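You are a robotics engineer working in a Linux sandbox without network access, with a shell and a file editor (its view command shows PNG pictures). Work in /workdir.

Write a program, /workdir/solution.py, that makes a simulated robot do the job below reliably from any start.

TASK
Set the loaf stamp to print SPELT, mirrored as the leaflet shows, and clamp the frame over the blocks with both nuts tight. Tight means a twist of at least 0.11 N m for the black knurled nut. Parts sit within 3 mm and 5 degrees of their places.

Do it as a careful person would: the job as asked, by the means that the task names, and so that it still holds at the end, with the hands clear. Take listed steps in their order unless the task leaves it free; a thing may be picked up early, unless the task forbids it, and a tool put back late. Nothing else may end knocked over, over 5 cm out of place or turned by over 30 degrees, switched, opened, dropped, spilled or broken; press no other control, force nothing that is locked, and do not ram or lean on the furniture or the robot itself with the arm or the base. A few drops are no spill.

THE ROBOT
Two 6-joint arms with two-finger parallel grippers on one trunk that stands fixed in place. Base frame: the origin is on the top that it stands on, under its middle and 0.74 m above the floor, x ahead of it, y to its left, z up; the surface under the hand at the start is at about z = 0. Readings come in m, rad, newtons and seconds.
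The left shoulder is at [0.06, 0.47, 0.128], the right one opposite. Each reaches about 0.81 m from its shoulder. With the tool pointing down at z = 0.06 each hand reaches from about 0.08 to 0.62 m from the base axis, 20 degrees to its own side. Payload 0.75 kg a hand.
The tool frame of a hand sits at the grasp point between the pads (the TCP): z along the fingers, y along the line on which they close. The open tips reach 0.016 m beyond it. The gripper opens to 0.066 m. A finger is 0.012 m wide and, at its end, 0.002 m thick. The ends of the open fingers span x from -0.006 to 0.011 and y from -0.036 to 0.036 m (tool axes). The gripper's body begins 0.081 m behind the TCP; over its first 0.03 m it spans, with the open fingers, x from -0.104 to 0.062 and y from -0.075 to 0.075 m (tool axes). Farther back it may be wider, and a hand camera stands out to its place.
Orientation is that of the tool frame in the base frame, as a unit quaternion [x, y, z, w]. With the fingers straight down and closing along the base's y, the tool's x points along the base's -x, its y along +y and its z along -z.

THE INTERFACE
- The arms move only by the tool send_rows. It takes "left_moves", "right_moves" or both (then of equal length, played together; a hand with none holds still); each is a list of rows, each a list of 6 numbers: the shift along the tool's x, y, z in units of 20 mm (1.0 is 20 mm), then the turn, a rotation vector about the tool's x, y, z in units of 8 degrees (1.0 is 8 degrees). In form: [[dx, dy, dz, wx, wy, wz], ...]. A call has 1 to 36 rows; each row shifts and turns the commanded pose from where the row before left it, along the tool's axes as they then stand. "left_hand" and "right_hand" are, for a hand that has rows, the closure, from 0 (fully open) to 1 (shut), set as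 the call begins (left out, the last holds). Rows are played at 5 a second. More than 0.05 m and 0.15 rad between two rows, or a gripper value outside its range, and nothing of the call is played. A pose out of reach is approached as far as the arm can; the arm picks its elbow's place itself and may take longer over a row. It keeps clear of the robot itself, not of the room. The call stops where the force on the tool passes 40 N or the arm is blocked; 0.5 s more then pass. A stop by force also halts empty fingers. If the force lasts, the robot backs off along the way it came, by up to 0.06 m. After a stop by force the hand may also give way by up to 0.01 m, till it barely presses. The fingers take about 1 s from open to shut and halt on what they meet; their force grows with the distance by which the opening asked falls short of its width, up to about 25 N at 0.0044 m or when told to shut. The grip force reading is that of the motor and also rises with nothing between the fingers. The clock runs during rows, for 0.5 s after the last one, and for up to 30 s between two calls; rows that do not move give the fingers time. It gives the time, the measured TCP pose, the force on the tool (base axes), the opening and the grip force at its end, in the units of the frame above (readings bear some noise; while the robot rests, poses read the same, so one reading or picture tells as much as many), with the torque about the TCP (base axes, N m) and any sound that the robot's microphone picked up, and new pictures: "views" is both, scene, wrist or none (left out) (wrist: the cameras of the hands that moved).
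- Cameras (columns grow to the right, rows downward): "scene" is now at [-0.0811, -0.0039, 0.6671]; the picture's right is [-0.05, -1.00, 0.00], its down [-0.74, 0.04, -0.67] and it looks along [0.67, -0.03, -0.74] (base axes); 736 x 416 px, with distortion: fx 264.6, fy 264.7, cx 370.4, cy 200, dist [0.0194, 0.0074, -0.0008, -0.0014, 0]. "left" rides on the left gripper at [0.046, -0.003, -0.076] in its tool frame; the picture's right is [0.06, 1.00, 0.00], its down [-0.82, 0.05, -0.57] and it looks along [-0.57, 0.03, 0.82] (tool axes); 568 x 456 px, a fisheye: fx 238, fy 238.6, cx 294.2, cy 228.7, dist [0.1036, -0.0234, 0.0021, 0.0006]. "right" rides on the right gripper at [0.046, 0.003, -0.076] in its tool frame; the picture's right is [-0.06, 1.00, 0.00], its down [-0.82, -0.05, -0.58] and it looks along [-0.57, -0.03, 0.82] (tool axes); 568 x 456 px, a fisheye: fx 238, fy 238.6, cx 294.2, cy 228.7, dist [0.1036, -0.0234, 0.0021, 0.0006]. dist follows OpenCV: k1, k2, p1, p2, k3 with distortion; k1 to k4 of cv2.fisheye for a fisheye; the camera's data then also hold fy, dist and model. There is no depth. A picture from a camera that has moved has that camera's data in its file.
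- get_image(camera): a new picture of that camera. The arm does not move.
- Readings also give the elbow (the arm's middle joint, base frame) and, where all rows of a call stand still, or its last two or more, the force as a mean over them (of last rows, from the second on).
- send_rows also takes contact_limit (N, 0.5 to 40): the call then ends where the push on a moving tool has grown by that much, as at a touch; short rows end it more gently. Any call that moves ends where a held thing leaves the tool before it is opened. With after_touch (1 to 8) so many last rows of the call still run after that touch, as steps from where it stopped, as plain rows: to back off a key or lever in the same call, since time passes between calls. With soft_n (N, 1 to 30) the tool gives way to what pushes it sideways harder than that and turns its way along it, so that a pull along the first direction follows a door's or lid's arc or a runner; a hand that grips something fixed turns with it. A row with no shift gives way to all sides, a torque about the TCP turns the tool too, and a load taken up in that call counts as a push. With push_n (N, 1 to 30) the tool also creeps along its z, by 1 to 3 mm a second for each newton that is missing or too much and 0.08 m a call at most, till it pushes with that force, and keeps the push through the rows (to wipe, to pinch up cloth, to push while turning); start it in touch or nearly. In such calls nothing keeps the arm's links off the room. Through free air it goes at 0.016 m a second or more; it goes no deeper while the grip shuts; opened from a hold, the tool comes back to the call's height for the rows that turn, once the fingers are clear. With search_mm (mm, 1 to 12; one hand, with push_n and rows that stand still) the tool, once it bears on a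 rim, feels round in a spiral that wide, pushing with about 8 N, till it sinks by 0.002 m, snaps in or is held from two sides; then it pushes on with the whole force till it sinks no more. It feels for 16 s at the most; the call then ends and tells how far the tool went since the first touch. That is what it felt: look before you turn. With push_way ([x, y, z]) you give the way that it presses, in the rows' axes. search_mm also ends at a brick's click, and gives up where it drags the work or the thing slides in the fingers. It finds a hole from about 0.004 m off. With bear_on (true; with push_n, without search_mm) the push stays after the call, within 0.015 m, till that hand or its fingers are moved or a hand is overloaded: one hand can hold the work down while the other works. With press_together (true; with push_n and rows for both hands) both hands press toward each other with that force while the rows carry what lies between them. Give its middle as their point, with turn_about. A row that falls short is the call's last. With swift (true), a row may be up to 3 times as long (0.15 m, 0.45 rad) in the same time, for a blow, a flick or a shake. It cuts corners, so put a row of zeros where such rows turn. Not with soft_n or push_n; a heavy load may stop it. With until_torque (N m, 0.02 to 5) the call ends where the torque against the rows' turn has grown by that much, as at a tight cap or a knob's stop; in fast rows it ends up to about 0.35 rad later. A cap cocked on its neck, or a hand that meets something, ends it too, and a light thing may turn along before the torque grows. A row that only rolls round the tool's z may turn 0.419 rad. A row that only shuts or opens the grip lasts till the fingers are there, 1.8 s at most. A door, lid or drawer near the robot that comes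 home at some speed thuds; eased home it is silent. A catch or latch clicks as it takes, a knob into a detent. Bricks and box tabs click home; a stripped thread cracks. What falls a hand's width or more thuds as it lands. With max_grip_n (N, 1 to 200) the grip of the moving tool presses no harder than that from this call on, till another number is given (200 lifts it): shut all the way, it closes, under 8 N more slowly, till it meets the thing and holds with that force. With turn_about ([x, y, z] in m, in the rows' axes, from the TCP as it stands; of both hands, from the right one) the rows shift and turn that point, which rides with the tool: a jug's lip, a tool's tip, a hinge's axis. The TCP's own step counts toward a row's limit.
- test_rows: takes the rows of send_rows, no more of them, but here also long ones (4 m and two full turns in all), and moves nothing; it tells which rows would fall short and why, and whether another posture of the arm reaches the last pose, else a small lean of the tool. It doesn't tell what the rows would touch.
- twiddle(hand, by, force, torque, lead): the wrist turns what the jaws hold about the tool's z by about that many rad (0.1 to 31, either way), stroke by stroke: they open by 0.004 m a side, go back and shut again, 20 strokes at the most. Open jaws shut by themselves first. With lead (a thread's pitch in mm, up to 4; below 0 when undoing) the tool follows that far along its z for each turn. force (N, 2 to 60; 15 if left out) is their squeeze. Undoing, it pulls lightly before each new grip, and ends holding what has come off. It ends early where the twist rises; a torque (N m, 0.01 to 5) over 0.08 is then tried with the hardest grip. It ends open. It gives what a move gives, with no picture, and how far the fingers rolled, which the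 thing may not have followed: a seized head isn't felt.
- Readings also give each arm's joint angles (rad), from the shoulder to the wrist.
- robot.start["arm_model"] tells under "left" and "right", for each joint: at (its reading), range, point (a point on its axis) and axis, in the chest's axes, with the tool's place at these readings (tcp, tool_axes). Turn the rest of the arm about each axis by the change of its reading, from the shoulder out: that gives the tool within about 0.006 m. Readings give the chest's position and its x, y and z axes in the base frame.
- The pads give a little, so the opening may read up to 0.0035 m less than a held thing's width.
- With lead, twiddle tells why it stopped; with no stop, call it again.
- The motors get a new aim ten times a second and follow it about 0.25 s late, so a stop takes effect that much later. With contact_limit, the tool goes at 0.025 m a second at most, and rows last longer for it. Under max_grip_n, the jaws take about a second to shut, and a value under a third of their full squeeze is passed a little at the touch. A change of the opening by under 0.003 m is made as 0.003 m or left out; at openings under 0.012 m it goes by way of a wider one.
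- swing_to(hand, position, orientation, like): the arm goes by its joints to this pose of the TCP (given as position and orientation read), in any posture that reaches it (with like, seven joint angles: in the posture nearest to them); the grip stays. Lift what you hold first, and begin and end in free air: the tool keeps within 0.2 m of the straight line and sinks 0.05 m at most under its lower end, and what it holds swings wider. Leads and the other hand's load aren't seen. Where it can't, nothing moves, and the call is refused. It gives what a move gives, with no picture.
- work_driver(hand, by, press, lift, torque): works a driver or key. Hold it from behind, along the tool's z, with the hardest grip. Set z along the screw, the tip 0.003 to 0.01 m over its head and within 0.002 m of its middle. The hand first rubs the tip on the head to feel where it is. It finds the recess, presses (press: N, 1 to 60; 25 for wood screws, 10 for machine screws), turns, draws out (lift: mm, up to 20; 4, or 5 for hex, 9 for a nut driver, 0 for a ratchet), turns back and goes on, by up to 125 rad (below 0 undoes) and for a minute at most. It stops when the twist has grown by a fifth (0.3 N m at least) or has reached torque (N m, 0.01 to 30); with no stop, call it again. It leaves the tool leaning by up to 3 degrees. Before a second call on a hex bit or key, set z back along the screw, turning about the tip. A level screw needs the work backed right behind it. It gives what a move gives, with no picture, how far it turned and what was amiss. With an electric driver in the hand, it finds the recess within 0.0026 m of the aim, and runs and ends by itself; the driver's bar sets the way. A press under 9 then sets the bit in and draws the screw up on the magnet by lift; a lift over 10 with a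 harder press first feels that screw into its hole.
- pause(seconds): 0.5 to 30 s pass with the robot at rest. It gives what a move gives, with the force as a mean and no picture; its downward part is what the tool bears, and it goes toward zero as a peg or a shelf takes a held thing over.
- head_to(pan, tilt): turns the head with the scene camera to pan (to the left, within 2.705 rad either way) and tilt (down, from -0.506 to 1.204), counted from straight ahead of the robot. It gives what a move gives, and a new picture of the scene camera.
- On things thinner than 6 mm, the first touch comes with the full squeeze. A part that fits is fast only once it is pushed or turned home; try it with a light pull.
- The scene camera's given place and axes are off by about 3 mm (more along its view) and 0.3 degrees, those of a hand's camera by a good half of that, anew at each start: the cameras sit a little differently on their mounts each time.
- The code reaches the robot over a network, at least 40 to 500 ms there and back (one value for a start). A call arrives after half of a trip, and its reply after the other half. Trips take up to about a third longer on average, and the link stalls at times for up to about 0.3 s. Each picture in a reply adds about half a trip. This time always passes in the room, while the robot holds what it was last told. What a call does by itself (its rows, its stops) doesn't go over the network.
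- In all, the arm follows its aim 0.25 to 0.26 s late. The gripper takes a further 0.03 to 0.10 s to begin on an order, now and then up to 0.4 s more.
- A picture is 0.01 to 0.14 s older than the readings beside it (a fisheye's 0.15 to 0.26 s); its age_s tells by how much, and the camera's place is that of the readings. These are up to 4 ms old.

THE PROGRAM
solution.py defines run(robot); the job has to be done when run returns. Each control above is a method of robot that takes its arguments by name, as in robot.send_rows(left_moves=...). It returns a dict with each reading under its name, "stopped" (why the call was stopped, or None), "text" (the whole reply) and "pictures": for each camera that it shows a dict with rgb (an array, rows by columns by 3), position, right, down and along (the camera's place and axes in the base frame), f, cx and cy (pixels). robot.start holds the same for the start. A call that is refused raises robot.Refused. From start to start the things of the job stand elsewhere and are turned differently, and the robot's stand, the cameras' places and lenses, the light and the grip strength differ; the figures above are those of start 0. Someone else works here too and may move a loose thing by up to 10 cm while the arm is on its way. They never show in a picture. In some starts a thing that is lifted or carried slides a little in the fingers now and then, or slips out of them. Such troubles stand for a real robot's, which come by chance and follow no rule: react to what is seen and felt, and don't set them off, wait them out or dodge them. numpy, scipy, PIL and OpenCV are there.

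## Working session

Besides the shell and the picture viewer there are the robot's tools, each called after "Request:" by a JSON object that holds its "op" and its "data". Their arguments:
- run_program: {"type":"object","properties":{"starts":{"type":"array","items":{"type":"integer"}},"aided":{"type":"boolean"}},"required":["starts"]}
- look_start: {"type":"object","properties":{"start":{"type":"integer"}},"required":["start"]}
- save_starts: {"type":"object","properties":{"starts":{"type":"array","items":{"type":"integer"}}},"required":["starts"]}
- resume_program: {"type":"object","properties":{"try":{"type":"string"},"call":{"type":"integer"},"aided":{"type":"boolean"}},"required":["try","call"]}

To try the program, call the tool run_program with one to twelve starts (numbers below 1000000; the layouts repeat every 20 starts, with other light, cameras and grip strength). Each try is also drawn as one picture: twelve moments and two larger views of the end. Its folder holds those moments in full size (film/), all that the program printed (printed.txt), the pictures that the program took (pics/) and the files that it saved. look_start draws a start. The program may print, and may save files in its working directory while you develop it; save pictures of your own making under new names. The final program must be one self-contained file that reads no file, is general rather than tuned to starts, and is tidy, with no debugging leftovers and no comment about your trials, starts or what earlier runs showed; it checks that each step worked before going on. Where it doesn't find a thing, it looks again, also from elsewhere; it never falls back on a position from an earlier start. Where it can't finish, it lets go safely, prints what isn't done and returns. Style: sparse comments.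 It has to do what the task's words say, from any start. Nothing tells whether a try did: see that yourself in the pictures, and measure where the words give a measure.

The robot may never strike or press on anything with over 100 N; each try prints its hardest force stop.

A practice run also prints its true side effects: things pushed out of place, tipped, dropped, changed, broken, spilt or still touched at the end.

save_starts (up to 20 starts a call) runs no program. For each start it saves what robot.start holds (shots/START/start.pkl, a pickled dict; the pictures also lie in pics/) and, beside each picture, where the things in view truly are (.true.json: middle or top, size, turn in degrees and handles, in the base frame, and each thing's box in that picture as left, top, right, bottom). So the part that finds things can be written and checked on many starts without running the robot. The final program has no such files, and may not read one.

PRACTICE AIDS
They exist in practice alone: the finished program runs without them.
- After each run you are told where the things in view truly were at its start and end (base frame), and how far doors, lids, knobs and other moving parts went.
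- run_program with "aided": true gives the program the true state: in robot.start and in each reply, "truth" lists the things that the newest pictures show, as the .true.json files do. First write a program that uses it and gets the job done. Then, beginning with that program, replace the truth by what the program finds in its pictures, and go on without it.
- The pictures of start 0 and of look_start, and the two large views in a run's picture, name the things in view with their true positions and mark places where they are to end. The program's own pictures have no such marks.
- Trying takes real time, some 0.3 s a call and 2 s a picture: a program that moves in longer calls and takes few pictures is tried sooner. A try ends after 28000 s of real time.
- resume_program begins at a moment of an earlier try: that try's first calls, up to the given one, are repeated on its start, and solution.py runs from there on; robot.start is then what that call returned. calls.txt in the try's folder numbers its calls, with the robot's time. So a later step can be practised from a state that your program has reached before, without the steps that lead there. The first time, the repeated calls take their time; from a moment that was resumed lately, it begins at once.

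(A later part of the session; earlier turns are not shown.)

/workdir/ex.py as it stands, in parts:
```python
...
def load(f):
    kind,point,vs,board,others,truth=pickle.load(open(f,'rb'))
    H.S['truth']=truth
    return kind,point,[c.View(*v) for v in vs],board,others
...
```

```bash
cd /workdir && ls runs | tail -15 && cat show.sh && cat rr.py && ./show.sh 038_start59 160 185 220 2>/dev/null | head -80
```

```text
037_start47
037_start48
037_start49
037_start51
037_start55
038_start3
038_start44
038_start50
038_start52
038_start53
038_start54
038_start56
038_start57
038_start58
038_start59
#!/bin/sh
# show.sh run from to
awk -F'[][]' -v a=$2 -v b=$3 '$2>=a && $2<=b' /workdir/runs/$1*/log.txt | cut -c1-${4:-170}
import pickle,sys,glob
import numpy as np
st,log=pickle.load(open(glob.glob('runs/%s*/rec.pkl'%sys.argv[1])[0],'rb'))
a,b=int(sys.argv[2]),int(sys.argv[3]); full=len(sys.argv)>4
for i in range(a-1,min(b,len(log))):
    n,kw,r=log[i]
    kk={k:(('%d rows'%len(v),np.round(np.sum(v,0),2).tolist()) if k.endswith('moves') else v) for k,v in kw.items() if k not in('like','orientation','position')}
    if isinstance(r,tuple): print(i+1,n,kk,r); continue
    h='left' if 'left' in str(kw) else 'right'
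    print(i+1,n,kk,'|',r[h+'_position'],'F',r[h+'_contact_force'],'T',r[h+'_ft_torque'],'w',r[h+'_width'],'g',r[h+'_finger_force'],'q6',r[h+'_joint angles'][-1],(r['stopped'] or '')[:60])
    if full: print('   ',r['text'][:int(sys.argv[4])].replace('\n',' / '))
[163] spots [(0.25, array([490., -33.,  30.])), (0.23, array([489., 125.,  30.]))]
[168]     hyp votes 1.14 share 0.89 ink 0.00 keeper fra d[ 0.4  1.9 -0.9] yaw -0.0 tilt 0.5/0
[168]     hyp votes 1.09 share 0.87 ink 0.00 keeper fra d[ 0.2  0.1 -0.7] yaw 0.0 tilt 0.3/0
[168]     hyp votes 1.06 share 0.89 ink 0.00 keeper fra d[ 0.4  1.9 -0.9] yaw -0.0 tilt 0.5/0
[168]     hyp votes 1.03 share 0.89 ink 0.00 keeper fra d[ 0.4  1.9 -0.9] yaw -0.0 tilt 0.5/0
[168]     hyp votes 1.01 share 0.89 ink 0.00 keeper fra d[ 0.4  1.9 -0.9] yaw -0.0 tilt 0.5/0
[168]     hyp votes 0.99 share 0.86 ink 0.00 keeper fra d[ 0.4  0.1 -0.8] yaw 0.0 tilt 0.5/0
[168]     hyp votes 0.97 share 0.89 ink 0.00 keeper fra d[ 0.4  1.9 -0.9] yaw -0.0 tilt 0.5/0
[168]     hyp votes 0.96 share 0.89 ink 0.00 keeper fra d[ 0.4  1.9 -0.9] yaw -0.0 tilt 0.5/0
[168]     hyp votes 0.95 share 0.89 ink 0.00 keeper fra d[ 0.4  1.9 -0.9] yaw -0.0 tilt 0.5/0
[168]     hyp votes 0.94 share 0.85 ink 0.00 keeper fra d[ 0.6 -0.7 -0.9] yaw 0.0 tilt 0.8/0
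[168]     hyp votes 0.87 share 0.89 ink 0.00 keeper fra d[ 0.4  1.9 -0.9] yaw -0.0 tilt 0.5/0
[168]   EXAMINED frame [490. -33.  30.] 4 (None, 'keeper fra d[ 0.4  1.9 -0.9] yaw -0.0 tilt 0.5/0')
[168] PLAN frame None at [491.  42.  11.] left turn 180 lean -15 cost 0.0 to [365.  73.  44.] final
[170]   see frame None 0.99  True keeper fra d[1.6 1.8 1.7] yaw -0.1 tilt 0.5/0
[177]   grip w 53.6 miss [-0.2 -0.2  1.2]
[178] PRINT the left arm stopped: stopped in row 9 (left hand): the force on the tool passed its limit at 40 N (the readings are from after the stop); the commanded pose is now the measured one
```

```bash
cd /workdir && python3 rr.py 038_start59 168 182 600; ./show.sh 038_start59 140 163 220; cat runs/038_start59/printed.txt | head -30
```

```text
168 send_rows {'right_moves': ('16 rows', [0.38, 1.52, -0.62, 3.1, -1.03, 9.91]), 'views': 'wrist', 'right_hand': 0.0} | [0.4316, -0.0014, 0.1625] F [0.4, 1.4, -0.7] T [0.17, -0.06, 0.14] w 0.066 g 0.1 q6 1.438 
    t: 498.8 / left_position: [0.2507, 0.3693, 0.1917] / left_orientation: [-0.012, 0.999, -0.037, 0.006] / left_contact_force: [0.0, -0.4, 0.5] / left_ft_torque: [0.0, -0.02, 0.02] / left_width: 0.066 / left_finger_force: 0.1 / left_joint angles: [0.428, -0.501, 0.0, 2.168, 0.063, 1.433, 0.445] / left_elbow: [-0.023, 0.5081, 0.4199] / right_position: [0.4316, -0.0014, 0.1625] / right_orientation: [0.14, 0.913, -0.054, 0.379] / right_contact_force: [0.4, 1.4, -0.7] / right_ft_torque: [0.17, -0.06, 0.14] / right_width: 0.066 / right_finger_force: 0.1 / right_joint angles: [1.136, 0.834, 0.0, 0.677, -0.777, 1.513, 1.438] / right_e
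169 send_rows {'right_moves': ('18 rows', [5.55, -19.96, -0.74, -0.43, 4.92, -2.89]), 'right_hand': 0.0} | [0.2553, -0.386, 0.191] F [0.3, 0.4, -1.4] T [0.01, -0.16, -0.02] w 0.066 g 0.0 q6 0.463 
    t: 523.0 / left_position: [0.2507, 0.3693, 0.1918] / left_orientation: [-0.012, 0.999, -0.037, 0.006] / left_contact_force: [-0.4, 0.8, -0.8] / left_ft_torque: [-0.04, -0.03, 0.02] / left_width: 0.066 / left_finger_force: 0.0 / left_joint angles: [0.429, -0.501, 0.0, 2.168, 0.063, 1.433, 0.445] / left_elbow: [-0.023, 0.5081, 0.4199] / right_position: [0.2553, -0.386, 0.191] / right_orientation: [-0.021, 0.999, -0.036, 0.031] / right_contact_force: [0.3, 0.4, -1.4] / right_ft_torque: [0.01, -0.16, -0.02] / right_width: 0.066 / right_finger_force: 0.0 / right_joint angles: [0.494, -0.499, 0.0, 2.169, -0.093, 1.449, 0.463] / ri
170 send_rows {'left_moves': ('21 rows', [1.0, -17.63, 7.73, 1.21, 1.39, -11.13]), 'views': 'wrist', 'left_hand': 0.0} | [0.4902, 0.0416, 0.0959] F [-5.1, 5.8, -0.9] T [-0.01, -0.01, -0.01] w 0.066 g 0.1 q6 2.25 
    t: 528.1 / left_position: [0.4902, 0.0416, 0.0959] / left_orientation: [0.701, -0.692, 0.125, 0.117] / left_contact_force: [-5.1, 5.8, -0.9] / left_ft_torque: [-0.01, -0.01, -0.01] / left_width: 0.066 / left_finger_force: 0.1 / left_joint angles: [0.702, 0.819, 0.0, 0.773, 0.26, 1.321, 2.25] / left_elbow: [0.2581, 0.302, 0.2899] / right_position: [0.2553, -0.3861, 0.1913] / right_orientation: [-0.02, 0.999, -0.035, 0.031] / right_contact_force: [0.2, 0.7, -0.7] / right_ft_torque: [0.0, -0.12, 0.05] / right_width: 0.066 / right_finger_force: 0.1 / right_joint angles: [0.492, -0.499, 0.0, 2.169, -0.093, 1.449, 0.461] / right_e
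171 send_rows {'left_moves': ('6 rows', [-0.81, -0.1, 1.34, -0.05, -0.02, -0.04]), 'left_hand': 0.030303030303030276} | [0.4915, 0.0493, 0.051] F [8.0, -6.0, -0.2] T [0.05, 0.11, -0.08] w 0.066 g 0.0 q6 2.208 
    t: 530.2 / left_position: [0.4915, 0.0493, 0.051] / left_orientation: [0.704, -0.691, 0.111, 0.121] / left_contact_force: [8.0, -6.0, -0.2] / left_ft_torque: [0.05, 0.11, -0.08] / left_width: 0.066 / left_finger_force: 0.0 / left_joint angles: [0.688, 0.845, 0.0, 0.869, 0.278, 1.234, 2.208] / left_elbow: [0.264, 0.303, 0.2831] / right_position: [0.2553, -0.3861, 0.1914] / right_orientation: [-0.02, 0.999, -0.035, 0.031] / right_contact_force: [1.0, 0.1, -1.0] / right_ft_torque: [0.02, -0.1, -0.01] / right_width: 0.066 / right_finger_force: 0.1 / right_joint angles: [0.492, -0.499, 0.0, 2.169, -0.093, 1.449, 0.461] / right_el
172 send_rows {'left_moves': ('5 rows', [0.03, 0.01, -0.09, 0.01, 0.01, 0.0])} | [0.492, 0.0479, 0.0594] F [3.2, -2.2, -0.6] T [0.15, 0.12, -0.05] w 0.066 g 0.0 q6 2.213 
    t: 532.0 / left_position: [0.492, 0.0479, 0.0594] / left_orientation: [0.702, -0.693, 0.116, 0.118] / left_contact_force: [3.2, -2.2, -0.6] / left_ft_torque: [0.15, 0.12, -0.05] / left_width: 0.066 / left_finger_force: 0.0 / left_joint angles: [0.689, 0.836, 0.0, 0.857, 0.271, 1.243, 2.213] / left_elbow: [0.2619, 0.3031, 0.285] / right_position: [0.2553, -0.3862, 0.1915] / right_orientation: [-0.02, 0.999, -0.035, 0.032] / right_contact_force: [0.6, 1.3, -0.5] / right_ft_torque: [-0.04, -0.08, 0.01] / right_width: 0.066 / right_finger_force: 0.1 / right_joint angles: [0.492, -0.499, 0.0, 2.169, -0.093, 1.449, 0.461] / right_
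173 send_rows {'left_moves': ('7 rows', [-0.09, -0.02, 1.18, 0.0, 0.0, -0.03])} | [0.4923, 0.0406, 0.0346] F [-2.8, 1.5, -1.9] T [0.0, 0.1, -0.02] w 0.066 g 0.0 q6 2.213 
    t: 534.2 / left_position: [0.4923, 0.0406, 0.0346] / left_orientation: [0.704, -0.691, 0.114, 0.122] / left_contact_force: [-2.8, 1.5, -1.9] / left_ft_torque: [0.0, 0.1, -0.02] / left_width: 0.066 / left_finger_force: 0.0 / left_joint angles: [0.698, 0.885, 0.0, 0.85, 0.279, 1.204, 2.213] / left_elbow: [0.2669, 0.2969, 0.2721] / right_position: [0.2553, -0.3862, 0.1915] / right_orientation: [-0.02, 0.999, -0.035, 0.032] / right_contact_force: [0.7, 0.0, -0.4] / right_ft_torque: [-0.01, -0.1, 0.0] / right_width: 0.066 / right_finger_force: 0.0 / right_joint angles: [0.492, -0.499, 0.0, 2.169, -0.091, 1.449, 0.461] / right_elb
174 send_rows {'left_moves': ('5 rows', [-0.01, 0.01, -0.0, -0.0, 0.0, 0.0])} | [0.4934, 0.0411, 0.0342] F [11.6, -9.2, 3.8] T [0.13, 0.35, -0.1] w 0.066 g 0.0 q6 2.215 
    t: 536.0 / left_position: [0.4934, 0.0411, 0.0342] / left_orientation: [0.706, -0.688, 0.118, 0.12] / left_contact_force: [11.6, -9.2, 3.8] / left_ft_torque: [0.13, 0.35, -0.1] / left_width: 0.066 / left_finger_force: 0.0 / left_joint angles: [0.696, 0.88, 0.0, 0.862, 0.278, 1.19, 2.215] / left_elbow: [0.2659, 0.2971, 0.2729] / right_position: [0.2554, -0.3859, 0.1919] / right_orientation: [-0.02, 0.999, -0.035, 0.032] / right_contact_force: [0.4, 0.5, -0.1] / right_ft_torque: [-0.01, -0.06, -0.03] / right_width: 0.066 / right_finger_force: 0.0 / right_joint angles: [0.492, -0.499, 0.0, 2.168, -0.091, 1.449, 0.461] / right_e
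175 send_rows {'left_moves': ('5 rows', [-0.01, 0.03, -0.03, -0.0, -0.0, 0.0])} | [0.493, 0.0408, 0.0363] F [8.6, -6.1, 0.7] T [0.15, 0.14, -0.04] w 0.066 g 0.0 q6 2.213 
    t: 537.7 / left_position: [0.493, 0.0408, 0.0363] / left_orientation: [0.705, -0.689, 0.119, 0.12] / left_contact_force: [8.6, -6.1, 0.7] / left_ft_torque: [0.15, 0.14, -0.04] / left_width: 0.066 / left_finger_force: 0.0 / left_joint angles: [0.696, 0.878, 0.0, 0.859, 0.278, 1.194, 2.213] / left_elbow: [0.2661, 0.297, 0.2739] / right_position: [0.2554, -0.3859, 0.1919] / right_orientation: [-0.02, 0.999, -0.035, 0.032] / right_contact_force: [0.9, 1.1, -0.5] / right_ft_torque: [-0.04, -0.06, -0.02] / right_width: 0.066 / right_finger_force: 0.0 / right_joint angles: [0.492, -0.499, 0.0, 2.168, -0.091, 1.449, 0.461] / right_e
176 send_rows {'left_moves': ('5 rows', [-0.01, 0.0, -0.0, -0.0, -0.01, 0.0])} | [0.4934, 0.0416, 0.036] F [-2.3, 2.6, -1.0] T [-0.16, -0.08, 0.07] w 0.066 g 0.1 q6 2.213 
    t: 539.5 / left_position: [0.4934, 0.0416, 0.036] / left_orientation: [0.704, -0.69, 0.118, 0.119] / left_contact_force: [-2.3, 2.6, -1.0] / left_ft_torque: [-0.16, -0.08, 0.07] / left_width: 0.066 / left_finger_force: 0.1 / left_joint angles: [0.696, 0.878, 0.0, 0.86, 0.274, 1.196, 2.213] / left_elbow: [0.2661, 0.297, 0.2739] / right_position: [0.2554, -0.3859, 0.192] / right_orientation: [-0.02, 0.999, -0.035, 0.032] / right_contact_force: [-0.1, 1.8, -0.6] / right_ft_torque: [-0.04, -0.08, -0.03] / right_width: 0.066 / right_finger_force: 0.1 / right_joint angles: [0.49, -0.501, 0.0, 2.168, -0.091, 1.449, 0.461] / right_e
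177 send_rows {'left_moves': ('4 rows', [0.0, 0.0, 0.0, 0.0, 0.0, 0.0]), 'left_hand': 1.0} | [0.4928, 0.0417, 0.0374] F [-2.7, 3.3, -0.5] T [0.12, 0.1, -0.02] w 0.0536 g 21.4 q6 2.213 
    t: 541.3 / left_position: [0.4928, 0.0417, 0.0374] / left_orientation: [0.704, -0.69, 0.116, 0.12] / left_contact_force: [-2.7, 3.3, -0.5] / left_mean force: [-4.32, 3.5, -0.24] / left_ft_torque: [0.12, 0.1, -0.02] / left_width: 0.0536 / left_finger_force: 21.4 / left_joint angles: [0.696, 0.876, 0.0, 0.855, 0.276, 1.204, 2.213] / left_elbow: [0.2661, 0.2979, 0.2742] / right_position: [0.2554, -0.3859, 0.192] / right_orientation: [-0.02, 0.999, -0.035, 0.032] / right_contact_force: [0.4, 1.3, -0.5] / right_mean force: [0.34, 0.74, -0.26] / right_ft_torque: [-0.02, -0.03, 0.0] / right_width: 0.066 / right_finger_force: 0.1 / ri
178 send_rows {'left_moves': ('16 rows', [-0.29, 6.46, -3.9, -0.07, -0.05, -0.22]), 'views': 'wrist'} | [0.4409, 0.0548, 0.0698] F [-11.4, 8.0, -2.2] T [-0.01, -0.16, 0.06] w 0.0536 g 20.9 q6 2.285 stopped in row 9 (left hand): the force on the tool passed i
    t: 543.8 / left_position: [0.4409, 0.0548, 0.0698] / left_orientation: [0.713, -0.687, 0.065, 0.125] / left_contact_force: [-11.4, 8.0, -2.2] / left_ft_torque: [-0.01, -0.16, 0.06] / left_width: 0.0536 / left_finger_force: 20.9 / left_joint angles: [0.74, 0.714, 0.0, 1.038, 0.267, 1.272, 2.285] / left_elbow: [0.238, 0.3068, 0.3159] / right_position: [0.2553, -0.3859, 0.1921] / right_orientation: [-0.02, 0.999, -0.035, 0.032] / right_contact_force: [0.4, 1.1, 0.8] / right_ft_torque: [-0.04, -0.05, 0.01] / right_width: 0.066 / right_finger_force: 0.1 / right_joint angles: [0.49, -0.501, 0.0, 2.168, -0.091, 1.45, 0.461] / right
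179 swing_to {'hand': 'left'} | [0.4416, 0.0543, 0.0704] F [3.5, -2.4, -0.9] T [0.1, 0.15, -0.02] w 0.0536 g 21.1 q6 2.283 
    t: 545.0 / left_position: [0.4416, 0.0543, 0.0704] / left_orientation: [0.713, -0.687, 0.065, 0.125] / left_contact_force: [3.5, -2.4, -0.9] / left_ft_torque: [0.1, 0.15, -0.02] / left_width: 0.0536 / left_finger_force: 21.1 / left_joint angles: [0.738, 0.717, 0.0, 1.03, 0.267, 1.276, 2.283] / left_elbow: [0.2389, 0.3071, 0.3152] / right_position: [0.2553, -0.386, 0.1921] / right_orientation: [-0.019, 0.999, -0.035, 0.032] / right_contact_force: [0.4, 0.1, 0.5] / right_ft_torque: [-0.03, -0.05, -0.01] / right_width: 0.066 / right_finger_force: 0.0 / right_joint angles: [0.49, -0.501, 0.0, 2.168, -0.091, 1.45, 0.461] / right_
180 send_rows {'left_moves': ('13 rows', [-0.25, -1.57, 0.97, 0.56, 0.46, 0.13])} | [0.4741, 0.0513, 0.0428] F [8.1, -7.5, -0.9] T [0.14, 0.1, -0.03] w 0.0536 g 21.1 q6 2.22 
    t: 548.4 / left_position: [0.4741, 0.0513, 0.0428] / left_orientation: [0.709, -0.686, 0.11, 0.12] / left_contact_force: [8.1, -7.5, -0.9] / left_ft_torque: [0.14, 0.1, -0.03] / left_width: 0.0536 / left_finger_force: 21.1 / left_joint angles: [0.705, 0.784, 0.0, 1.011, 0.278, 1.152, 2.22] / left_elbow: [0.253, 0.3049, 0.298] / right_position: [0.2553, -0.386, 0.1921] / right_orientation: [-0.019, 0.999, -0.034, 0.032] / right_contact_force: [0.4, 0.2, -0.6] / right_ft_torque: [-0.01, -0.05, -0.01] / right_width: 0.066 / right_finger_force: 0.1 / right_joint angles: [0.49, -0.501, 0.0, 2.168, -0.091, 1.45, 0.461] / right_elb
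181 send_rows {'left_moves': ('6 rows', [-0.22, -0.01, 0.59, 0.02, 0.01, -0.01])} | [0.4742, 0.0508, 0.036] F [-4.7, 3.8, -1.9] T [0.01, -0.04, 0.02] w 0.0536 g 20.7 q6 2.215 
    t: 550.4 / left_position: [0.4742, 0.0508, 0.036] / left_orientation: [0.71, -0.684, 0.116, 0.119] / left_contact_force: [-4.7, 3.8, -1.9] / left_ft_torque: [0.01, -0.04, 0.02] / left_width: 0.0536 / left_finger_force: 20.7 / left_joint angles: [0.707, 0.782, 0.0, 1.038, 0.281, 1.114, 2.215] / left_elbow: [0.2532, 0.3049, 0.299] / right_position: [0.2553, -0.386, 0.1922] / right_orientation: [-0.019, 0.999, -0.034, 0.032] / right_contact_force: [0.3, 1.0, 0.0] / right_ft_torque: [0.0, -0.07, -0.01] / right_width: 0.066 / right_finger_force: 0.1 / right_joint angles: [0.49, -0.501, 0.0, 2.168, -0.091, 1.45, 0.461] / right_elb
182 send_rows {'left_moves': ('4 rows', [0.0, 0.0, 0.0, 0.0, 0.0, 0.0]), 'left_hand': 0.030303030303030276} | [0.4746, 0.0507, 0.0364] F [-3.9, 2.6, -0.6] T [0.07, 0.03, 0.03] w 0.0636 g 0.0 q6 2.215 
    t: 552.2 / left_position: [0.4746, 0.0507, 0.0364] / left_orientation: [0.71, -0.684, 0.117, 0.119] / left_contact_force: [-3.9, 2.6, -0.6] / left_mean force: [-3.98, 2.79, -0.84] / left_ft_torque: [0.07, 0.03, 0.03] / left_width: 0.0636 / left_finger_force: 0.0 / left_joint angles: [0.707, 0.782, 0.0, 1.037, 0.281, 1.114, 2.215] / left_elbow: [0.2532, 0.3049, 0.299] / right_position: [0.2553, -0.386, 0.1922] / right_orientation: [-0.019, 0.999, -0.034, 0.032] / right_contact_force: [0.9, 0.0, -0.1] / right_mean force: [0.39, 0.61, -0.24] / right_ft_torque: [0.0, -0.04, 0.01] / right_width: 0.066 / right_finger_force: 0.1 / ri
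[141]   held 0.84 like 0.82 [ 0.2 -0.  -0.3][-0.1 -0.1  0. ] letter-t b d[-0.1  3.5  0.6] yaw -0.1 tilt 0.4/1
[141]   stock 0.98 243 [-0.2 -0.   0. ][-0.  -0.2 -0.1] walnut sta d[-0.4  3.   0. ] yaw -0.0 tilt 0.2/0
[144]   hover [ 0.4 -0.3 13.1][-0.   0.2  0.1] F [-1.3, 0.8, -1.4]
[145]   hover [0.8 0.6 0.5][ 0.2 -0.2 -0.2] F [2.9, -2.5, 4.5]
[147]   stock 0.95 505 [ 0.9 -0.1  0.1][-0.1 -0.3  0.1] walnut sta d[-0.6  2.   0.1] yaw 0.0 tilt 0.3/0
[147]   see block T 0.91 like 0.94 True letter-t b d[-0.6  3.1  0.9] yaw -0.4 tilt 0.7/0
[147]   SEATED -2 [ 0.1 -0.2  0.3][-0.5 -0.  -0.4]
[147] checkpoint 3
[148]   stock 0.89 634 [ 1.8  1.1 -0.1][0.2 0.1 0.3] walnut sta d[ 0.7  1.2 -0.1] yaw 0.2 tilt 0.3/0
[148]   see block ear 0.94 like 0.90 True wheat-ear  d[-0.   1.   0.2] yaw 0.2 tilt 1.2/0
[148]   SEATED -3 [-0.2 -0.2  0.5][ 0.4  1.  -0. ]
[148]   see block ear 0.96 like 0.93 True wheat-ear  d[ 0.8  1.5 -0.2] yaw -0.4 tilt 0.7/0
[148]   SEATED 3 [-0.1 -0.1  0.3][ 0.2 -0.5 -0.6]
[148]   see block S 0.96 like 0.95 True letter-s b d[ 0.5  1.4 -0.6] yaw -0.0 tilt 0.2/0
[148]   SEATED 2 [ 0.3  0.4 -0.1][ 0.1  0.  -0.3]
[148]   see block P 0.94 like 0.95 True letter-p b d[ 0.7  2.  -0.8] yaw -0.4 tilt 1.1/0
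[148]   SEATED 1 [ 0.3 -0.5 -0.4][-1.4 -0.3 -0.6]
[148]   see block E 0.95 like 0.93 True letter-e b d[-0.1  2.1  0.7] yaw 0.3 tilt 0.6/0
[148]   SEATED 0 [ 0.1 -1.   0.2][-0.8 -0.2  0.1]
[148]   see block L 0.96 like 0.93 True letter-l b d[0.2 2.  1.3] yaw 0.2 tilt 1.0/0
[148]   SEATED -1 [ 0.3 -0.1  0.7][ 0.7 -0.4 -0. ]
[148]   see block T 0.90 like 0.94 True letter-t b d[0.5 2.4 0.1] yaw 0.7 tilt 0.9/0
[148]   SEATED -2 [-0.4 -0.3 -0.5][-1.   0.4  0.5]
[148] PLAN frame None at [485.  42.  11.] left turn 180 lean 15 cost 0.0 to [365.  73.  44.] final
[149]   see frame None 0.84  True keeper fra d[ 0.4  3.6 -1.2] yaw 0.0 tilt 0.7/0
[158]   grip w 53.6 miss [ 1.8 -0.7  8.7]
[159] PRINT the left arm stopped: stopped in row 3 (left hand): the held thing left the tool; the commanded pose is now the measured one
[159] PRINT the frame slipped from the fingers
[163] spots [(0.25, array([490., -33.,  30.])), (0.23, array([489., 125.,  30.]))]
the left arm stopped: stopped in row 3 (left hand): the held thing left the tool; the commanded pose is now the measured one
the frame slipped from the fingers
the left arm stopped: stopped in row 9 (left hand): the force on the tool passed its limit at 40 N (the readings are from after the stop); the commanded pose is now the measured one
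The stamp is set and clamped.
calls 428 t 1208.7 cpu 79 10:29 9:44 8:58 7:72 6:89 5:102 4:133 3:147 2:209 1:324 0:427
```

```bash
cd /workdir && cat > t5.py <<'E'
import pickle,glob,numpy as np
from scipy.spatial.transform import Rotation as R
st,log=pickle.load(open('runs/038_start59/rec.pkl','rb'))
n,kw,r=log[177]
r0=log[176][2]
m=np.eye(4); m[:3,3]=r0['left_position']; m[:3,:3]=R.from_quat(r0['left_orientation']).as_matrix()
for row in kw['left_moves']:
    d=np.eye(4); d[:3,3]=np.array(row[:3])*.02; d[:3,:3]=R.from_rotvec(np.radians(8)*np.array(row[3:])).as_matrix()
    m=m@d
    print(np.round(m[:3,3]*1e3,1), np.round(m[:3,2],3), np.round(row,2))
print(r['text'][:3000])
E
python3 t5.py; ls runs/038_start59 runs/038_start59/film; grep -n "swing_to" runs/038_start59/calls.txt | head; sed -n 175,182p runs/038_start59/calls.txt | cut -c1-250
```

```text
[494.   41.7  61.9] [ 0.008 -0.338 -0.941] [ 0.4  -0.05 -1.16  0.07  0.07  0.03]
[495.2  41.7  86.4] [ 0.017 -0.348 -0.937] [ 0.42 -0.06 -1.15  0.07  0.07  0.03]
[493.9  42.3 116.2] [ 0.015 -0.348 -0.937] [ 0.49  0.05 -1.41 -0.02  0.    0.04]
[489.9  40.5 113.6] [-0.027 -0.315 -0.949] [ 0.03  0.2   0.15 -0.3  -0.25 -0.01]
[489.9  40.5 113.6] [-0.027 -0.315 -0.949] [-0.  0.  0. -0.  0. -0.]
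[463.3  46.1 141.5] [ 0.001 -0.347 -0.938] [ 0.17  1.36 -1.37  0.19  0.24  0.02]
[438.   51.9 139.9] [-0.001 -0.346 -0.938] [-0.31  1.26 -0.03 -0.01 -0.01 -0.12]
[413.3  58.6 138.2] [ 0.001 -0.34  -0.94 ] [-0.37  1.23 -0.03  0.02 -0.04 -0.05]
[387.6  64.6 136.9] [ 0.    -0.338 -0.941] [-0.34  1.27 -0.04 -0.01 -0.02 -0.05]
[361.9  70.6 135.6] [-0.001 -0.336 -0.942] [-0.35  1.28 -0.04 -0.01 -0.02 -0.04]
[361.9  70.6 135.6] [-0.001 -0.336 -0.942] [-0.  0.  0. -0.  0.  0.]
[362.   71.4  97.1] [-0.032 -0.306 -0.952] [-0.68 -0.04  1.8  -0.21 -0.24 -0.09]
[362.   71.4  97.1] [-0.032 -0.306 -0.952] [ 0.  0.  0. -0.  0. -0.]
[362.   71.4  97.1] [-0.032 -0.306 -0.952] [ 0.  0.  0. -0.  0. -0.]
[362.   71.4  97.1] [-0.032 -0.306 -0.952] [ 0.  0.  0. -0.  0. -0.]
[363.7  70.4 110.3] [-0.012 -0.323 -0.946] [ 0.25 -0.05 -0.61  0.13  0.14  0.03]
t: 543.8
left_position: [0.4409, 0.0548, 0.0698]
left_orientation: [0.713, -0.687, 0.065, 0.125]
left_contact_force: [-11.4, 8.0, -2.2]
left_ft_torque: [-0.01, -0.16, 0.06]
left_width: 0.0536
left_finger_force: 20.9
left_joint angles: [0.74, 0.714, 0.0, 1.038, 0.267, 1.272, 2.285]
left_elbow: [0.238, 0.3068, 0.3159]
right_position: [0.2553, -0.3859, 0.1921]
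right_orientation: [-0.02, 0.999, -0.035, 0.032]
right_contact_force: [0.4, 1.1, 0.8]
right_ft_torque: [-0.04, -0.05, 0.01]
right_width: 0.066
right_finger_force: 0.1
right_joint angles: [0.49, -0.501, 0.0, 2.168, -0.091, 1.45, 0.461]
right_elbow: [-0.021, -0.5132, 0.42]
left joints allow a turn about the tool's z of: [5.236, -0.698]
chest position: [-0.0002, 0.0, 0.128]
chest axes: [[1.0, 0.0, 0.0], [0.0, 1.0, 0.0], [0.0, 0.0, 1.0]]
head pan, tilt: [-0.002, 0.951]
stops so far: 1, the hardest at 40 N
stopped in row 9 (left hand): the force on the tool passed its limit at 40 N (the readings are from after the stop); the commanded pose is now the measured one
runs/038_start59:
calls.txt
ck
ex
film
film.png
log.txt
moves.pkl
ov
pics
printed.txt
rec.pkl
solution.py

runs/038_start59/film:
00_0s.png
01_40s.png
02_84s.png
03_148s.png
04_210s.png
05_291s.png
06_411s.png
07_564s.png
08_774s.png
09_911s.png
10_1065s.png
11_1209s.png
1:1 0.9 s swing_to
3:3 5.3 s swing_to
160:160 465.7 s swing_to
179:179 545.0 s swing_to
310:310 882.9 s swing_to
414:414 1181.7 s swing_to
175 537.7 s send_rows
176 539.5 s send_rows
177 541.3 s send_rows
178 543.8 s send_rows
179 545.0 s swing_to
180 548.4 s send_rows
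181 550.4 s send_rows
182 552.2 s send_rows
```

```bash
cd /workdir && cat > solution.py <<'E'
import pickle
def run(robot):
    st,log=pickle.load(open('/workdir/runs/038_start59/rec.pkl','rb'))
    rows=log[177][1]['left_moves']
    for a,b in ((0,3),(3,5),(5,6),(6,7),(7,9)):
        r=robot.send_rows(left_moves=rows[a:b],views='both')
        print(b,r['t'],r['left_position'],r['left_contact_force'],r['left_joint angles'],r['stopped'])
        if r['stopped']: break
E
```

```text
(no output)
```

Request:
{"op": "resume_program", "data": {"try": "038_start59", "call": 177, "aided": true}}

```text
start 59: the program ran to its end; ended at 546 s after 3 calls; force stops 1, the hardest at 40 N; side effects: ls frame is still touched; picture: runs/039_start59/film.png
truly, at the start (base frame, m): walnut stamp stock middle [0.365, 0.07, 0.038], turned -90.0 degrees; letter-p block middle [0.326, 0.257, 0.031], turned -163.0 degrees; wheat-ear block middle [0.475, 0.372, 0.031], turned 166.0 degrees; letter-t block middle [0.397, 0.278, 0.03], turned -113.0 degrees; letter-l block middle [0.317, -0.108, 0.03], turned 65.0 degrees; wheat-ear block middle [0.321, -0.198, 0.031], turned 104.0 degrees; letter-s block middle [0.503, -0.151, 0.031], turned -94.0 degrees; letter-e block middle [0.38, 0.365, 0.03], turned -4.0 degrees; keeper frame middle [0.485, 0.04, 0.016], turned -90.0 degrees; black knurled nut middle [0.475, -0.207, 0.019], turned 166.0 degrees; black knurled nut middle [0.401, -0.299, 0.019], turned -66.0 degrees; letter-y block middle [0.39, -0.13, 0.031], turned -94.0 degrees; loaf stamp board middle [0.37, 0.07, 0.006], turned -90.0 degrees; letter-o block middle [0.31, 0.335, 0.031], turned -93.0 degrees; loaf stamp leaflet middle [0.645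, -0.17, 0.133], turned -90.0 degrees
truly, at the end (base frame, m): walnut stamp stock middle [0.365, 0.07, 0.038], turned -90.0 degrees; letter-p block middle [0.365, 0.041, 0.053], turned -90.0 degrees; wheat-ear block middle [0.365, 0.154, 0.053], turned -90.0 degrees; letter-t block middle [0.365, 0.125, 0.052], turned -90.0 degrees; letter-l block middle [0.365, 0.097, 0.052], turned -90.0 degrees; wheat-ear block middle [0.365, -0.014, 0.053], turned -90.0 degrees; letter-s block middle [0.365, 0.014, 0.053], turned -90.0 degrees; letter-e block middle [0.365, 0.069, 0.052], turned -90.0 degrees; keeper frame middle [0.465, 0.049, 0.06], turned -91.0 degrees; black knurled nut middle [0.475, -0.207, 0.019], turned 166.0 degrees; black knurled nut middle [0.401, -0.299, 0.019], turned -66.0 degrees; loaf stamp board middle [0.37, 0.07, 0.006], turned -90.0 degrees; letter-y block middle [0.39, -0.13, 0.031], turned -94.0 degrees; loaf stamp leaflet middle [0.645, -0.17, 0.133], turned -90.0 degrees; letter-o block middle [0.31, 0.335, 0.031], turned -93.0 degrees; napkin middle [0.548, -0.566, 0.026], its own corners [[0.475, -0.494, 0.001], [0.531, -0.618, 0.001], [0.5, -0.659, 0.01], [0.69, -0.5, 0.003]], 23% lying open
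3 542.7 [0.4911, 0.0437, 0.0932] [1.2, -1.6, -5.9] [0.695, 0.841, 0.0, 0.737, 0.267, 1.36, 2.248] None
5 544.1 [0.4898, 0.0415, 0.1205] [-13.2, 11.9, -5.4] [0.7, 0.871, 0.0, 0.586, 0.262, 1.485, 2.276] None
6 545.8 [0.4656, 0.0484, 0.0793] [-8.7, 7.1, -4.0] [0.717, 0.805, 0.0, 0.841, 0.264, 1.365, 2.269] stopped in row 1 (left hand): the force on the tool passed its limit at 40 N (the readings are from after the stop); the commanded pose is now the measured one
```

```bash
cd /workdir && python3 rr.py 038_start59 149 159; python3 - <<'E'
import pickle,numpy as np
m=pickle.load(open('/workdir/runs/038_start59/moves.pkl','rb'))
print(type(m),len(m)); print(m[0])
E
grep -n "'move'" -A8 harness.py | head -30
```

```text
149 send_rows {'left_moves': ('22 rows', [-4.82, 3.0, 4.22, 2.6, 0.77, 10.96]), 'views': 'wrist', 'left_hand': 0.0} | [0.4828, 0.0392, 0.083] F [11.1, -9.7, 1.5] T [0.06, 0.16, -0.03] w 0.066 g 0.1 q6 -0.869 
150 send_rows {'left_moves': ('5 rows', [0.9, 0.08, 1.32, 0.04, 0.01, -0.06]), 'left_hand': 0.030303030303030276} | [0.4853, 0.0467, 0.0595] F [-0.2, 1.6, -0.4] T [0.08, 0.06, -0.01] w 0.066 g 0.0 q6 -0.897 
151 send_rows {'left_moves': ('7 rows', [0.09, 0.01, 1.21, 0.0, -0.0, -0.02])} | [0.4866, 0.0388, 0.0359] F [10.2, -8.2, 3.0] T [0.04, 0.16, -0.04] w 0.066 g 0.2 q6 -0.906 
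152 send_rows {'left_moves': ('5 rows', [0.01, -0.01, -0.0, -0.0, 0.0, 0.0])} | [0.4854, 0.0384, 0.0358] F [3.9, -3.3, 1.0] T [0.06, 0.15, -0.01] w 0.066 g 0.2 q6 -0.902 
153 send_rows {'left_moves': ('5 rows', [0.03, -0.01, -0.0, 0.0, 0.01, -0.0])} | [0.486, 0.0407, 0.0361] F [-3.1, 3.0, -0.6] T [0.06, 0.01, 0.03] w 0.066 g 0.1 q6 -0.904 
154 send_rows {'left_moves': ('5 rows', [0.01, -0.02, 0.01, -0.0, -0.0, 0.0])} | [0.4868, 0.0409, 0.0358] F [10.6, -8.9, 5.9] T [0.24, 0.26, -0.08] w 0.066 g 0.0 q6 -0.904 
155 send_rows {'left_moves': ('5 rows', [0.0, -0.03, 0.01, 0.0, 0.0, -0.0])} | [0.4866, 0.0411, 0.0359] F [11.1, -9.5, 2.9] T [0.13, 0.26, -0.1] w 0.0656 g 0.2 q6 -0.901 
156 send_rows {'left_moves': ('5 rows', [0.01, -0.02, 0.01, 0.01, 0.01, 0.01])} | [0.4858, 0.0411, 0.0359] F [9.3, -7.5, 4.6] T [0.22, 0.32, -0.15] w 0.066 g 0.0 q6 -0.904 
157 send_rows {'left_moves': ('5 rows', [0.0, -0.01, 0.01, 0.0, 0.0, 0.0])} | [0.4871, 0.0394, 0.0431] F [-8.6, 6.4, 0.8] T [-0.08, -0.06, -0.01] w 0.066 g 0.1 q6 -0.901 
158 send_rows {'left_moves': ('4 rows', [0.0, 0.0, 0.0, 0.0, 0.0, 0.0]), 'left_hand': 1.0} | [0.4872, 0.0393, 0.043] F [-2.6, 2.4, 0.6] T [0.1, 0.06, 0.0] w 0.0536 g 20.6 q6 -0.901 
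159 send_rows {'left_moves': ('14 rows', [0.06, -6.09, -4.37, 0.06, -0.0, -0.04]), 'views': 'wrist'} | [0.4884, 0.0396, 0.0866] F [-10.9, 7.9, -2.7] T [-0.13, -0.08, -0.01] w 0.0 g 15.3 q6 -0.878 stopped in row 3 (left hand): the held thing left the tool; 
<class 'list'> 236
(2, 'left', array([ 4.41808056e-01, -4.87525921e-01,  2.16259955e+00,  4.00901027e-04,
        1.46732903e+00,  4.41000182e-01]), array([ 0.4488884 , -0.49369919,  2.16401939, -0.00255639,  1.4733464 ,
        0.45218725]), array([-1., -1.,  1., -1.,  1., -1.]), True, array([0., 0., 0., 0., 0., 0.]), array([0., 0., 0., 0., 0., 0.]), array([-2.11139606,  0.01721952,  0.8716425 ]), None)
69:    if what=='move':
70-        arm,q,way,free=a; S['moves'].append((S['n'],arm.hand,q,arm.q,way,free,arm.bias.copy(),arm.drag.copy(),(arm.tool()[:3,3]-arm.tool(q)[:3,3])*1e3,arm.held.kind if arm.held else None))
71-    elif what=='learn':
72-        arm,m=a; P('learn',arm.hand,arm.errors*1e3,'max misfit %.1f'%abs(m).max())
73-    elif what=='stock':
74-        job,view,st,share,n=a; P('  stock %.2f %d'%(share,n),tw(c.inv(job.stock.pose)@st.pose),vs_truth(st))
75-        if S.get('ov') or share<.6: overlay(view,[(st,oth(job,st))],'stock')
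76-    elif what=='stray':
77-        views,t,score,share,ink=a
```

```bash
cd /workdir && python3 - <<'E'
import pickle,numpy as np
np.set_printoptions(precision=1,suppress=True,linewidth=200)
m=pickle.load(open('/workdir/runs/038_start59/moves.pkl','rb'))
for n,h,q,qa,way,free,bias,drag,miss,held in m:
    if 145<=n<=178: print(n,h,'short',(q-qa)*1e3,'way',way.astype(int),'bias',bias*1e3,'drag',drag*1e3,'miss',miss)
E
cat > settlestat.py <<'E'
import pickle,glob,sys,re,numpy as np
# grip misses
rows=[]
for d in sorted(glob.glob('runs/0[3-9]*')):
    if int(d[5:8])<int(sys.argv[1]): continue
    try: txt=open(d+'/log.txt').read()
    except: continue
    for m in re.finditer(r'\[(\d+)\]\s+grip w (\S+) miss \[\s*(\S+)\s+(\S+)\s+(\S+)\s*\]',txt):
        rows.append((d,int(m[1]),*map(float,m.groups()[1:])))
a=np.array([r[2:] for r in rows]); print(len(a))
print('lateral',np.percentile(np.hypot(a[:,1],a[:,2]),[50,90,99,100]),'z',np.percentile(a[:,3],[0,1,10,50,90,99,100]))
for r in rows:
    if abs(r[5])>2.8 or np.hypot(r[3],r[4])>2.5: print(r)
E
python3 settlestat.py 31
```

```text
145 left short [-0.6  4.5  3.3  0.6 -2.5  3. ] way [-1  1  1  1 -1 -1] bias [-1.4  3.4 -2.4  2.3 -3.8 -3.6] drag [ 1.2  2.  -2.2 -0.8 -0.4 -0.8] miss [ 0.4 -0.7  3. ]
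147 left short [ 0.3 -2.   3.  -2.2  3.2 -0.6] way [ 0 -1 -1  1  1 -1] bias [-1.4  3.4 -2.4  2.3 -3.8 -3.6] drag [ 1.2  2.  -2.2 -0.8 -0.4 -0.8] miss [ 0.7 -1.3 -0.1]
148 left short [-2.3  2.8 -1.6 -4.7  1.9  1.7] way [ 1 -1  1 -1 -1  1] bias [-1.4  3.  -1.8  1.9 -3.1 -3.7] drag [ 1.2  2.1 -2.5 -0.9 -0.2 -0.8] miss [-1.7 -0.8  0.5]
149 left short [  0.1   0.6 -21.7  -0.1  12.6   4.5] way [ 0  1  1  1 -1 -1] bias [-1.9  3.6 -2.1  0.9 -2.8 -3.4] drag [ 1.   1.9 -2.6 -0.6 -0.3 -0.7] miss [-1.4  1.4 -6.5]
150 left short [-0.5  6.  -4.   4.3  0.2 -3.2] way [-1 -1  1  1 -1 -1] bias [-1.9  3.7 -6.1  0.9 -0.2 -2.5] drag [ 1.   2.  -3.  -0.6 -1.3 -1. ] miss [-0.1  0.7  2. ]
151 left short [ 0.8 -0.7  5.3 -3.8  0.5  4.6] way [ 1  1 -1  1 -1 -1] bias [-2.   4.9 -6.9  1.8 -0.2 -3.1] drag [ 1.   1.5 -3.  -0.2 -1.4 -0.8] miss [ 0.9 -1.1  1.5]
152 left short [-1.9  2.   0.5 -0.6  2.4  0.3] way [ 1 -1  1 -1  1  1] bias [-2.   4.9 -6.9  1.8 -0.2 -3.1] drag [ 1.   1.5 -3.  -0.2 -1.4 -0.8] miss [-0.3 -1.4  1.4]
153 left short [ 1.8  2.5  1.3 -0.4 -4.6  2.6] way [-1  1  1 -1  1  0] bias [-2.4  5.3 -6.8  1.6  0.3 -3.1] drag [ 0.9  1.3 -3.  -0.2 -1.2 -0.7] miss [0.4 0.9 1.8]
154 left short [ 3.4  3.  -1.3 -2.7  0.6  3.5] way [ 1  1  1  0 -1  1] bias [-2.   5.8 -6.6  1.6 -0.7 -3.1] drag [ 0.7  1.5 -2.9 -0.2 -1.5 -0.7] miss [1.2 1.  1.5]
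155 left short [  2.8   8.6 -12.1  -2.    9.6  -0.4] way [ 1  1 -1 -1  1  1] bias [-1.4  6.4 -6.8  1.6 -0.5 -2.4] drag [ 1.   1.8 -3.  -0.2 -1.6 -0.5] miss [0.8 1.2 1.5]
156 left short [  1.4   8.5 -10.8   0.2   5.6   3.3] way [ 1  1 -1 -1  1  0] bias [-0.8  8.1 -9.3  1.2  1.4 -2.5] drag [ 1.2  2.5 -2.  -0.  -0.8 -0.5] miss [0.1 1.2 1.6]
157 left short [  1.1   8.8  11.8   0.6 -11.5  -0.2] way [ 1  1 -1  0  1  1] bias [ -0.5   9.8 -11.4   1.2   2.5  -2.5] drag [ 1.3  3.1 -1.1 -0.  -0.4 -0.5] miss [ 1.6 -0.6  8.7]
162 left short [  0.2   4.6 -11.5   1.    4.9   9.3] way [ 0  1 -1 -1  1  1] bias [-0.3 11.5 -9.   1.2  0.2 -2.5] drag [ 1.4  3.8 -2.1 -0.  -1.3 -0.5] miss [-0.4  0.8 -1. ]
163 left short [ 0.9 -6.5  1.1 -2.1  4.8  0.8] way [ 1 -1  1 -1 -1  1] bias [ -0.3  12.5 -11.4   1.4   1.2  -0.6] drag [ 1.4  4.2 -1.2 -0.1 -0.9  0.2] miss [ 0.9 -0.9 -3.2]
164 left short [ 4.7 -9.8 10.5  0.1 -2.9  5.5] way [-1 -1  1  1  1 -1] bias [ -0.1  11.2 -11.1   1.    2.2  -0.5] drag [ 1.5  4.7 -1.1  0.1 -1.3  0.3] miss [ 2.6 -0.1  1.1]
165 right short [-2.3 -8.3 10.   1.7 -3.3  4.1] way [ 0  1  1  1 -1 -1] bias [-1.5  5.9 -6.3  2.1  0.8 -3.7] drag [ 0.8 -0.5  1.5 -0.4 -2.2 -2.4] miss [ 0.3  1.3 -1.7]
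166 right short [  2.8   5.1 -17.8 -12.1   5.6  17.2] way [ 0  1  1  1 -1 -1] bias [-1.5  4.3 -4.2  2.4  0.1 -2.9] drag [ 0.8 -1.2  2.3 -0.2 -2.  -2.7] miss [-2.  -2.8 -3.1]
167 right short [ -0.4   8.9 -15.    1.3   7.5  -2.7] way [ 1  1 -1 -1  1  1] bias [-1.5  5.3 -7.8 -0.   1.2  0.6] drag [ 0.8 -0.7  0.9 -1.2 -2.4 -3. ] miss [-1.  -1.   0.3]
168 right short [-0.9 -2.3  5.  -4.3 -0.6  0.3] way [ 1  1 -1 -1  1  1] bias [ -1.6   7.1 -10.8   0.2   2.7   0. ] drag [ 0.7 -0.   2.1 -1.3 -1.8 -3. ] miss [-0.7  1.2 -0.3]
169 right short [-4.1  4.2  0.6  3.9 -4.5 -1.2] way [-1 -1  1  1  1 -1] bias [-1.8  6.6 -9.8 -0.6  2.6  0.1] drag [ 0.7 -0.2  1.7 -1.  -1.9 -3. ] miss [-0.9 -0.4  1.1]
170 left short [-1.6 15.8 -7.   2.3  3.2 -3.4] way [ 0 -1  1  1 -1 -1] bias [ 0.8  9.2 -9.   1.   1.6  0.6] drag [ 1.1  5.5 -0.2  0.1 -1.5 -0.1] miss [-0.4 -0.3  7.1]
171 left short [  0.7  -6.8 -14.4  -2.8   9.2   5. ] way [-1  1  1  1 -1 -1] bias [  0.8  12.4 -10.4   1.5   2.2  -0.1] drag [ 1.1  4.2 -0.8  0.3 -1.8  0.1] miss [-1.6  1.3 -8.4]
172 left short [-2.3  1.8 -2.7  4.1  0.1  1.1] way [ 1 -1 -1 -1  1  1] bias [  1.   11.  -13.3   0.9   4.1   0.9] drag [ 1.1  3.7 -1.9  0.  -2.5 -0.3] miss [-0.8 -0.1  0. ]
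173 left short [-1.4 -7.7  9.  -3.  -5.8 -0.2] way [ 1  1 -1  1 -1  0] bias [  0.5  11.4 -13.8   1.7   4.1   1.2] drag [ 0.9  3.6 -1.7 -0.3 -2.5 -0.2] miss [-0.8 -1.3 -1.7]
174 left short [-0.4 -2.5 -2.8 -1.8  8.8 -2.8] way [-1 -1  1 -1 -1  0] bias [  0.5  11.4 -13.8   1.7   4.1   1.2] drag [ 0.9  3.6 -1.7 -0.3 -2.5 -0.2] miss [ 0.3 -0.8 -2.1]
175 left short [-0.9 -0.2 -0.2 -1.9  4.8 -1.2] way [ 0 -1 -1 -1  1 -1] bias [  0.4  10.9 -14.4   1.4   5.8   1.2] drag [ 0.9  3.8 -1.9 -0.2 -3.  -0.2] miss [ 0.1 -1.2  0. ]
176 left short [-0.5 -0.3 -0.4  1.6  3.3 -0.2] way [-1  0  0 -1  1 -1] bias [  0.4  10.8 -14.5   1.    6.8   0.9] drag [ 0.9  3.8 -1.9  0.  -2.6 -0.1] miss [ 0.4 -0.3 -0.2]
640
lateral [0.70710678 1.20912939 1.92319964 4.03112887] z [-1.9   -1.1   -0.7    0.3    1.2    3.183  8.7  ]
('runs/032_start12', 232, 25.4, 0.1, -1.0, 3.4)
('runs/032_start2', 181, 25.3, 0.6, 0.5, 3.5)
('runs/033_start4', 171, 53.4, 2.3, -0.7, 5.4)
('runs/034_start13', 166, 23.2, -1.6, -3.7, 6.2)
('runs/034_start3', 323, 25.3, 1.1, 0.7, 3.3)
('runs/038_start44', 162, 53.6, 1.3, 0.5, 3.0)
('runs/038_start53', 184, 53.3, 0.7, -2.6, 4.4)
('runs/038_start59', 158, 53.6, 1.8, -0.7, 8.7)
```

```bash
cd /workdir && cat devmode.sh && cat harness.py | sed -n 1,400p | grep -n "def restore" -A32; grep -n "def drive" -A45 harness.py; cat final.sh build.sh; cat faulty.py
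```

```text
#!/bin/sh
cd /workdir; ./build.sh; printf "import sys\nsys.path.insert(0,'/workdir')\nimport harness\ndef run(robot):\n    harness.drive(robot,ov=${1:-False})\n" > solution.py
119:def restore(f,robot):
120-    job=pickle.load(open(f,'rb')); job.robot=robot
121-    for x in job.arms: x.robot=robot; x.note(robot.start)
122-    return job
123-def drive(robot,fn=None,ov=False):
124-    if isinstance(robot,Replay): S['faults']=[]
125-    rec=Rec(robot); t0=time.process_time(); S['ov']=ov
126-    try: (fn or c.run)(rec)
127-    except Exception: P(traceback.format_exc()); print(traceback.format_exc()[-400:])
128-    finally:
129-        open('log.txt','w').write('\n'.join(OUT)+'\n'); pickle.dump(S['moves'],open('moves.pkl','wb'))
130-        if not isinstance(robot,Replay): pickle.dump((robot.start,rec.log),open('rec.pkl','wb'))
131-        print('calls',S['n'],'t',S.get('t'),'cpu %.0f'%(time.process_time()-t0),' '.join('%s:%d'%m for m in S.get('marks',[])))
132-if __name__=='__main__':
133-    r=Replay(os.path.abspath(sys.argv[1])+'/rec.pkl'); os.makedirs('/workdir/replay',exist_ok=True); os.chdir('/workdir/replay'); drive(r,ov=len(sys.argv)>2)
123:def drive(robot,fn=None,ov=False):
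124-    if isinstance(robot,Replay): S['faults']=[]
125-    rec=Rec(robot); t0=time.process_time(); S['ov']=ov
126-    try: (fn or c.run)(rec)
127-    except Exception: P(traceback.format_exc()); print(traceback.format_exc()[-400:])
128-    finally:
129-        open('log.txt','w').write('\n'.join(OUT)+'\n'); pickle.dump(S['moves'],open('moves.pkl','wb'))
130-        if not isinstance(robot,Replay): pickle.dump((robot.start,rec.log),open('rec.pkl','wb'))
131-        print('calls',S['n'],'t',S.get('t'),'cpu %.0f'%(time.process_time()-t0),' '.join('%s:%d'%m for m in S.get('marks',[])))
132-if __name__=='__main__':
133-    r=Replay(os.path.abspath(sys.argv[1])+'/rec.pkl'); os.makedirs('/workdir/replay',exist_ok=True); os.chdir('/workdir/replay'); drive(r,ov=len(sys.argv)>2)
#!/bin/sh
# builds the self-contained solution.py
cd /workdir; ./build.sh; grep -v '#dbg$' core.py > solution.py; python3 -m pyflakes solution.py 2>/dev/null; python3 -c "import solution"; wc -l solution.py
#!/bin/sh
cd /workdir; cat src/*.py > core.py
import sys
sys.path.insert(0,'/workdir')
import harness as H, core as c, numpy as np
def run(robot):
    g=np.random.default_rng(int(robot.start['pictures']['scene']['rgb'].sum())%100000+1)
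    F=[dict(what='drop',name='frame',calls=g.choice([1,1,1,2]),at=g.uniform(.3,1))]
    for n in g.choice(['ear','S','P','E','L','T'],2,replace=False): F+=[dict(what='drop',name=str(n),calls=g.choice([1,1,1,2]),at=g.random())]
    F+=[dict(what='drop',name='nut',calls=g.choice([1,1,2,3,4]),at=g.random())]
    if g.random()<.5: F+=[dict(what='stock',name=str(g.choice(['ear','S','P','E','L','T','frame','nut'])),by=c.shift(*g.uniform(-1,1,2)*[.05,.03])@c.spin(c.EZ,g.uniform(-.2,.2)))]
    H.S['faults']=F
    H.drive(robot)
    for l in H.OUT:
        if 'INJECT' in l: print(l[:150])
```

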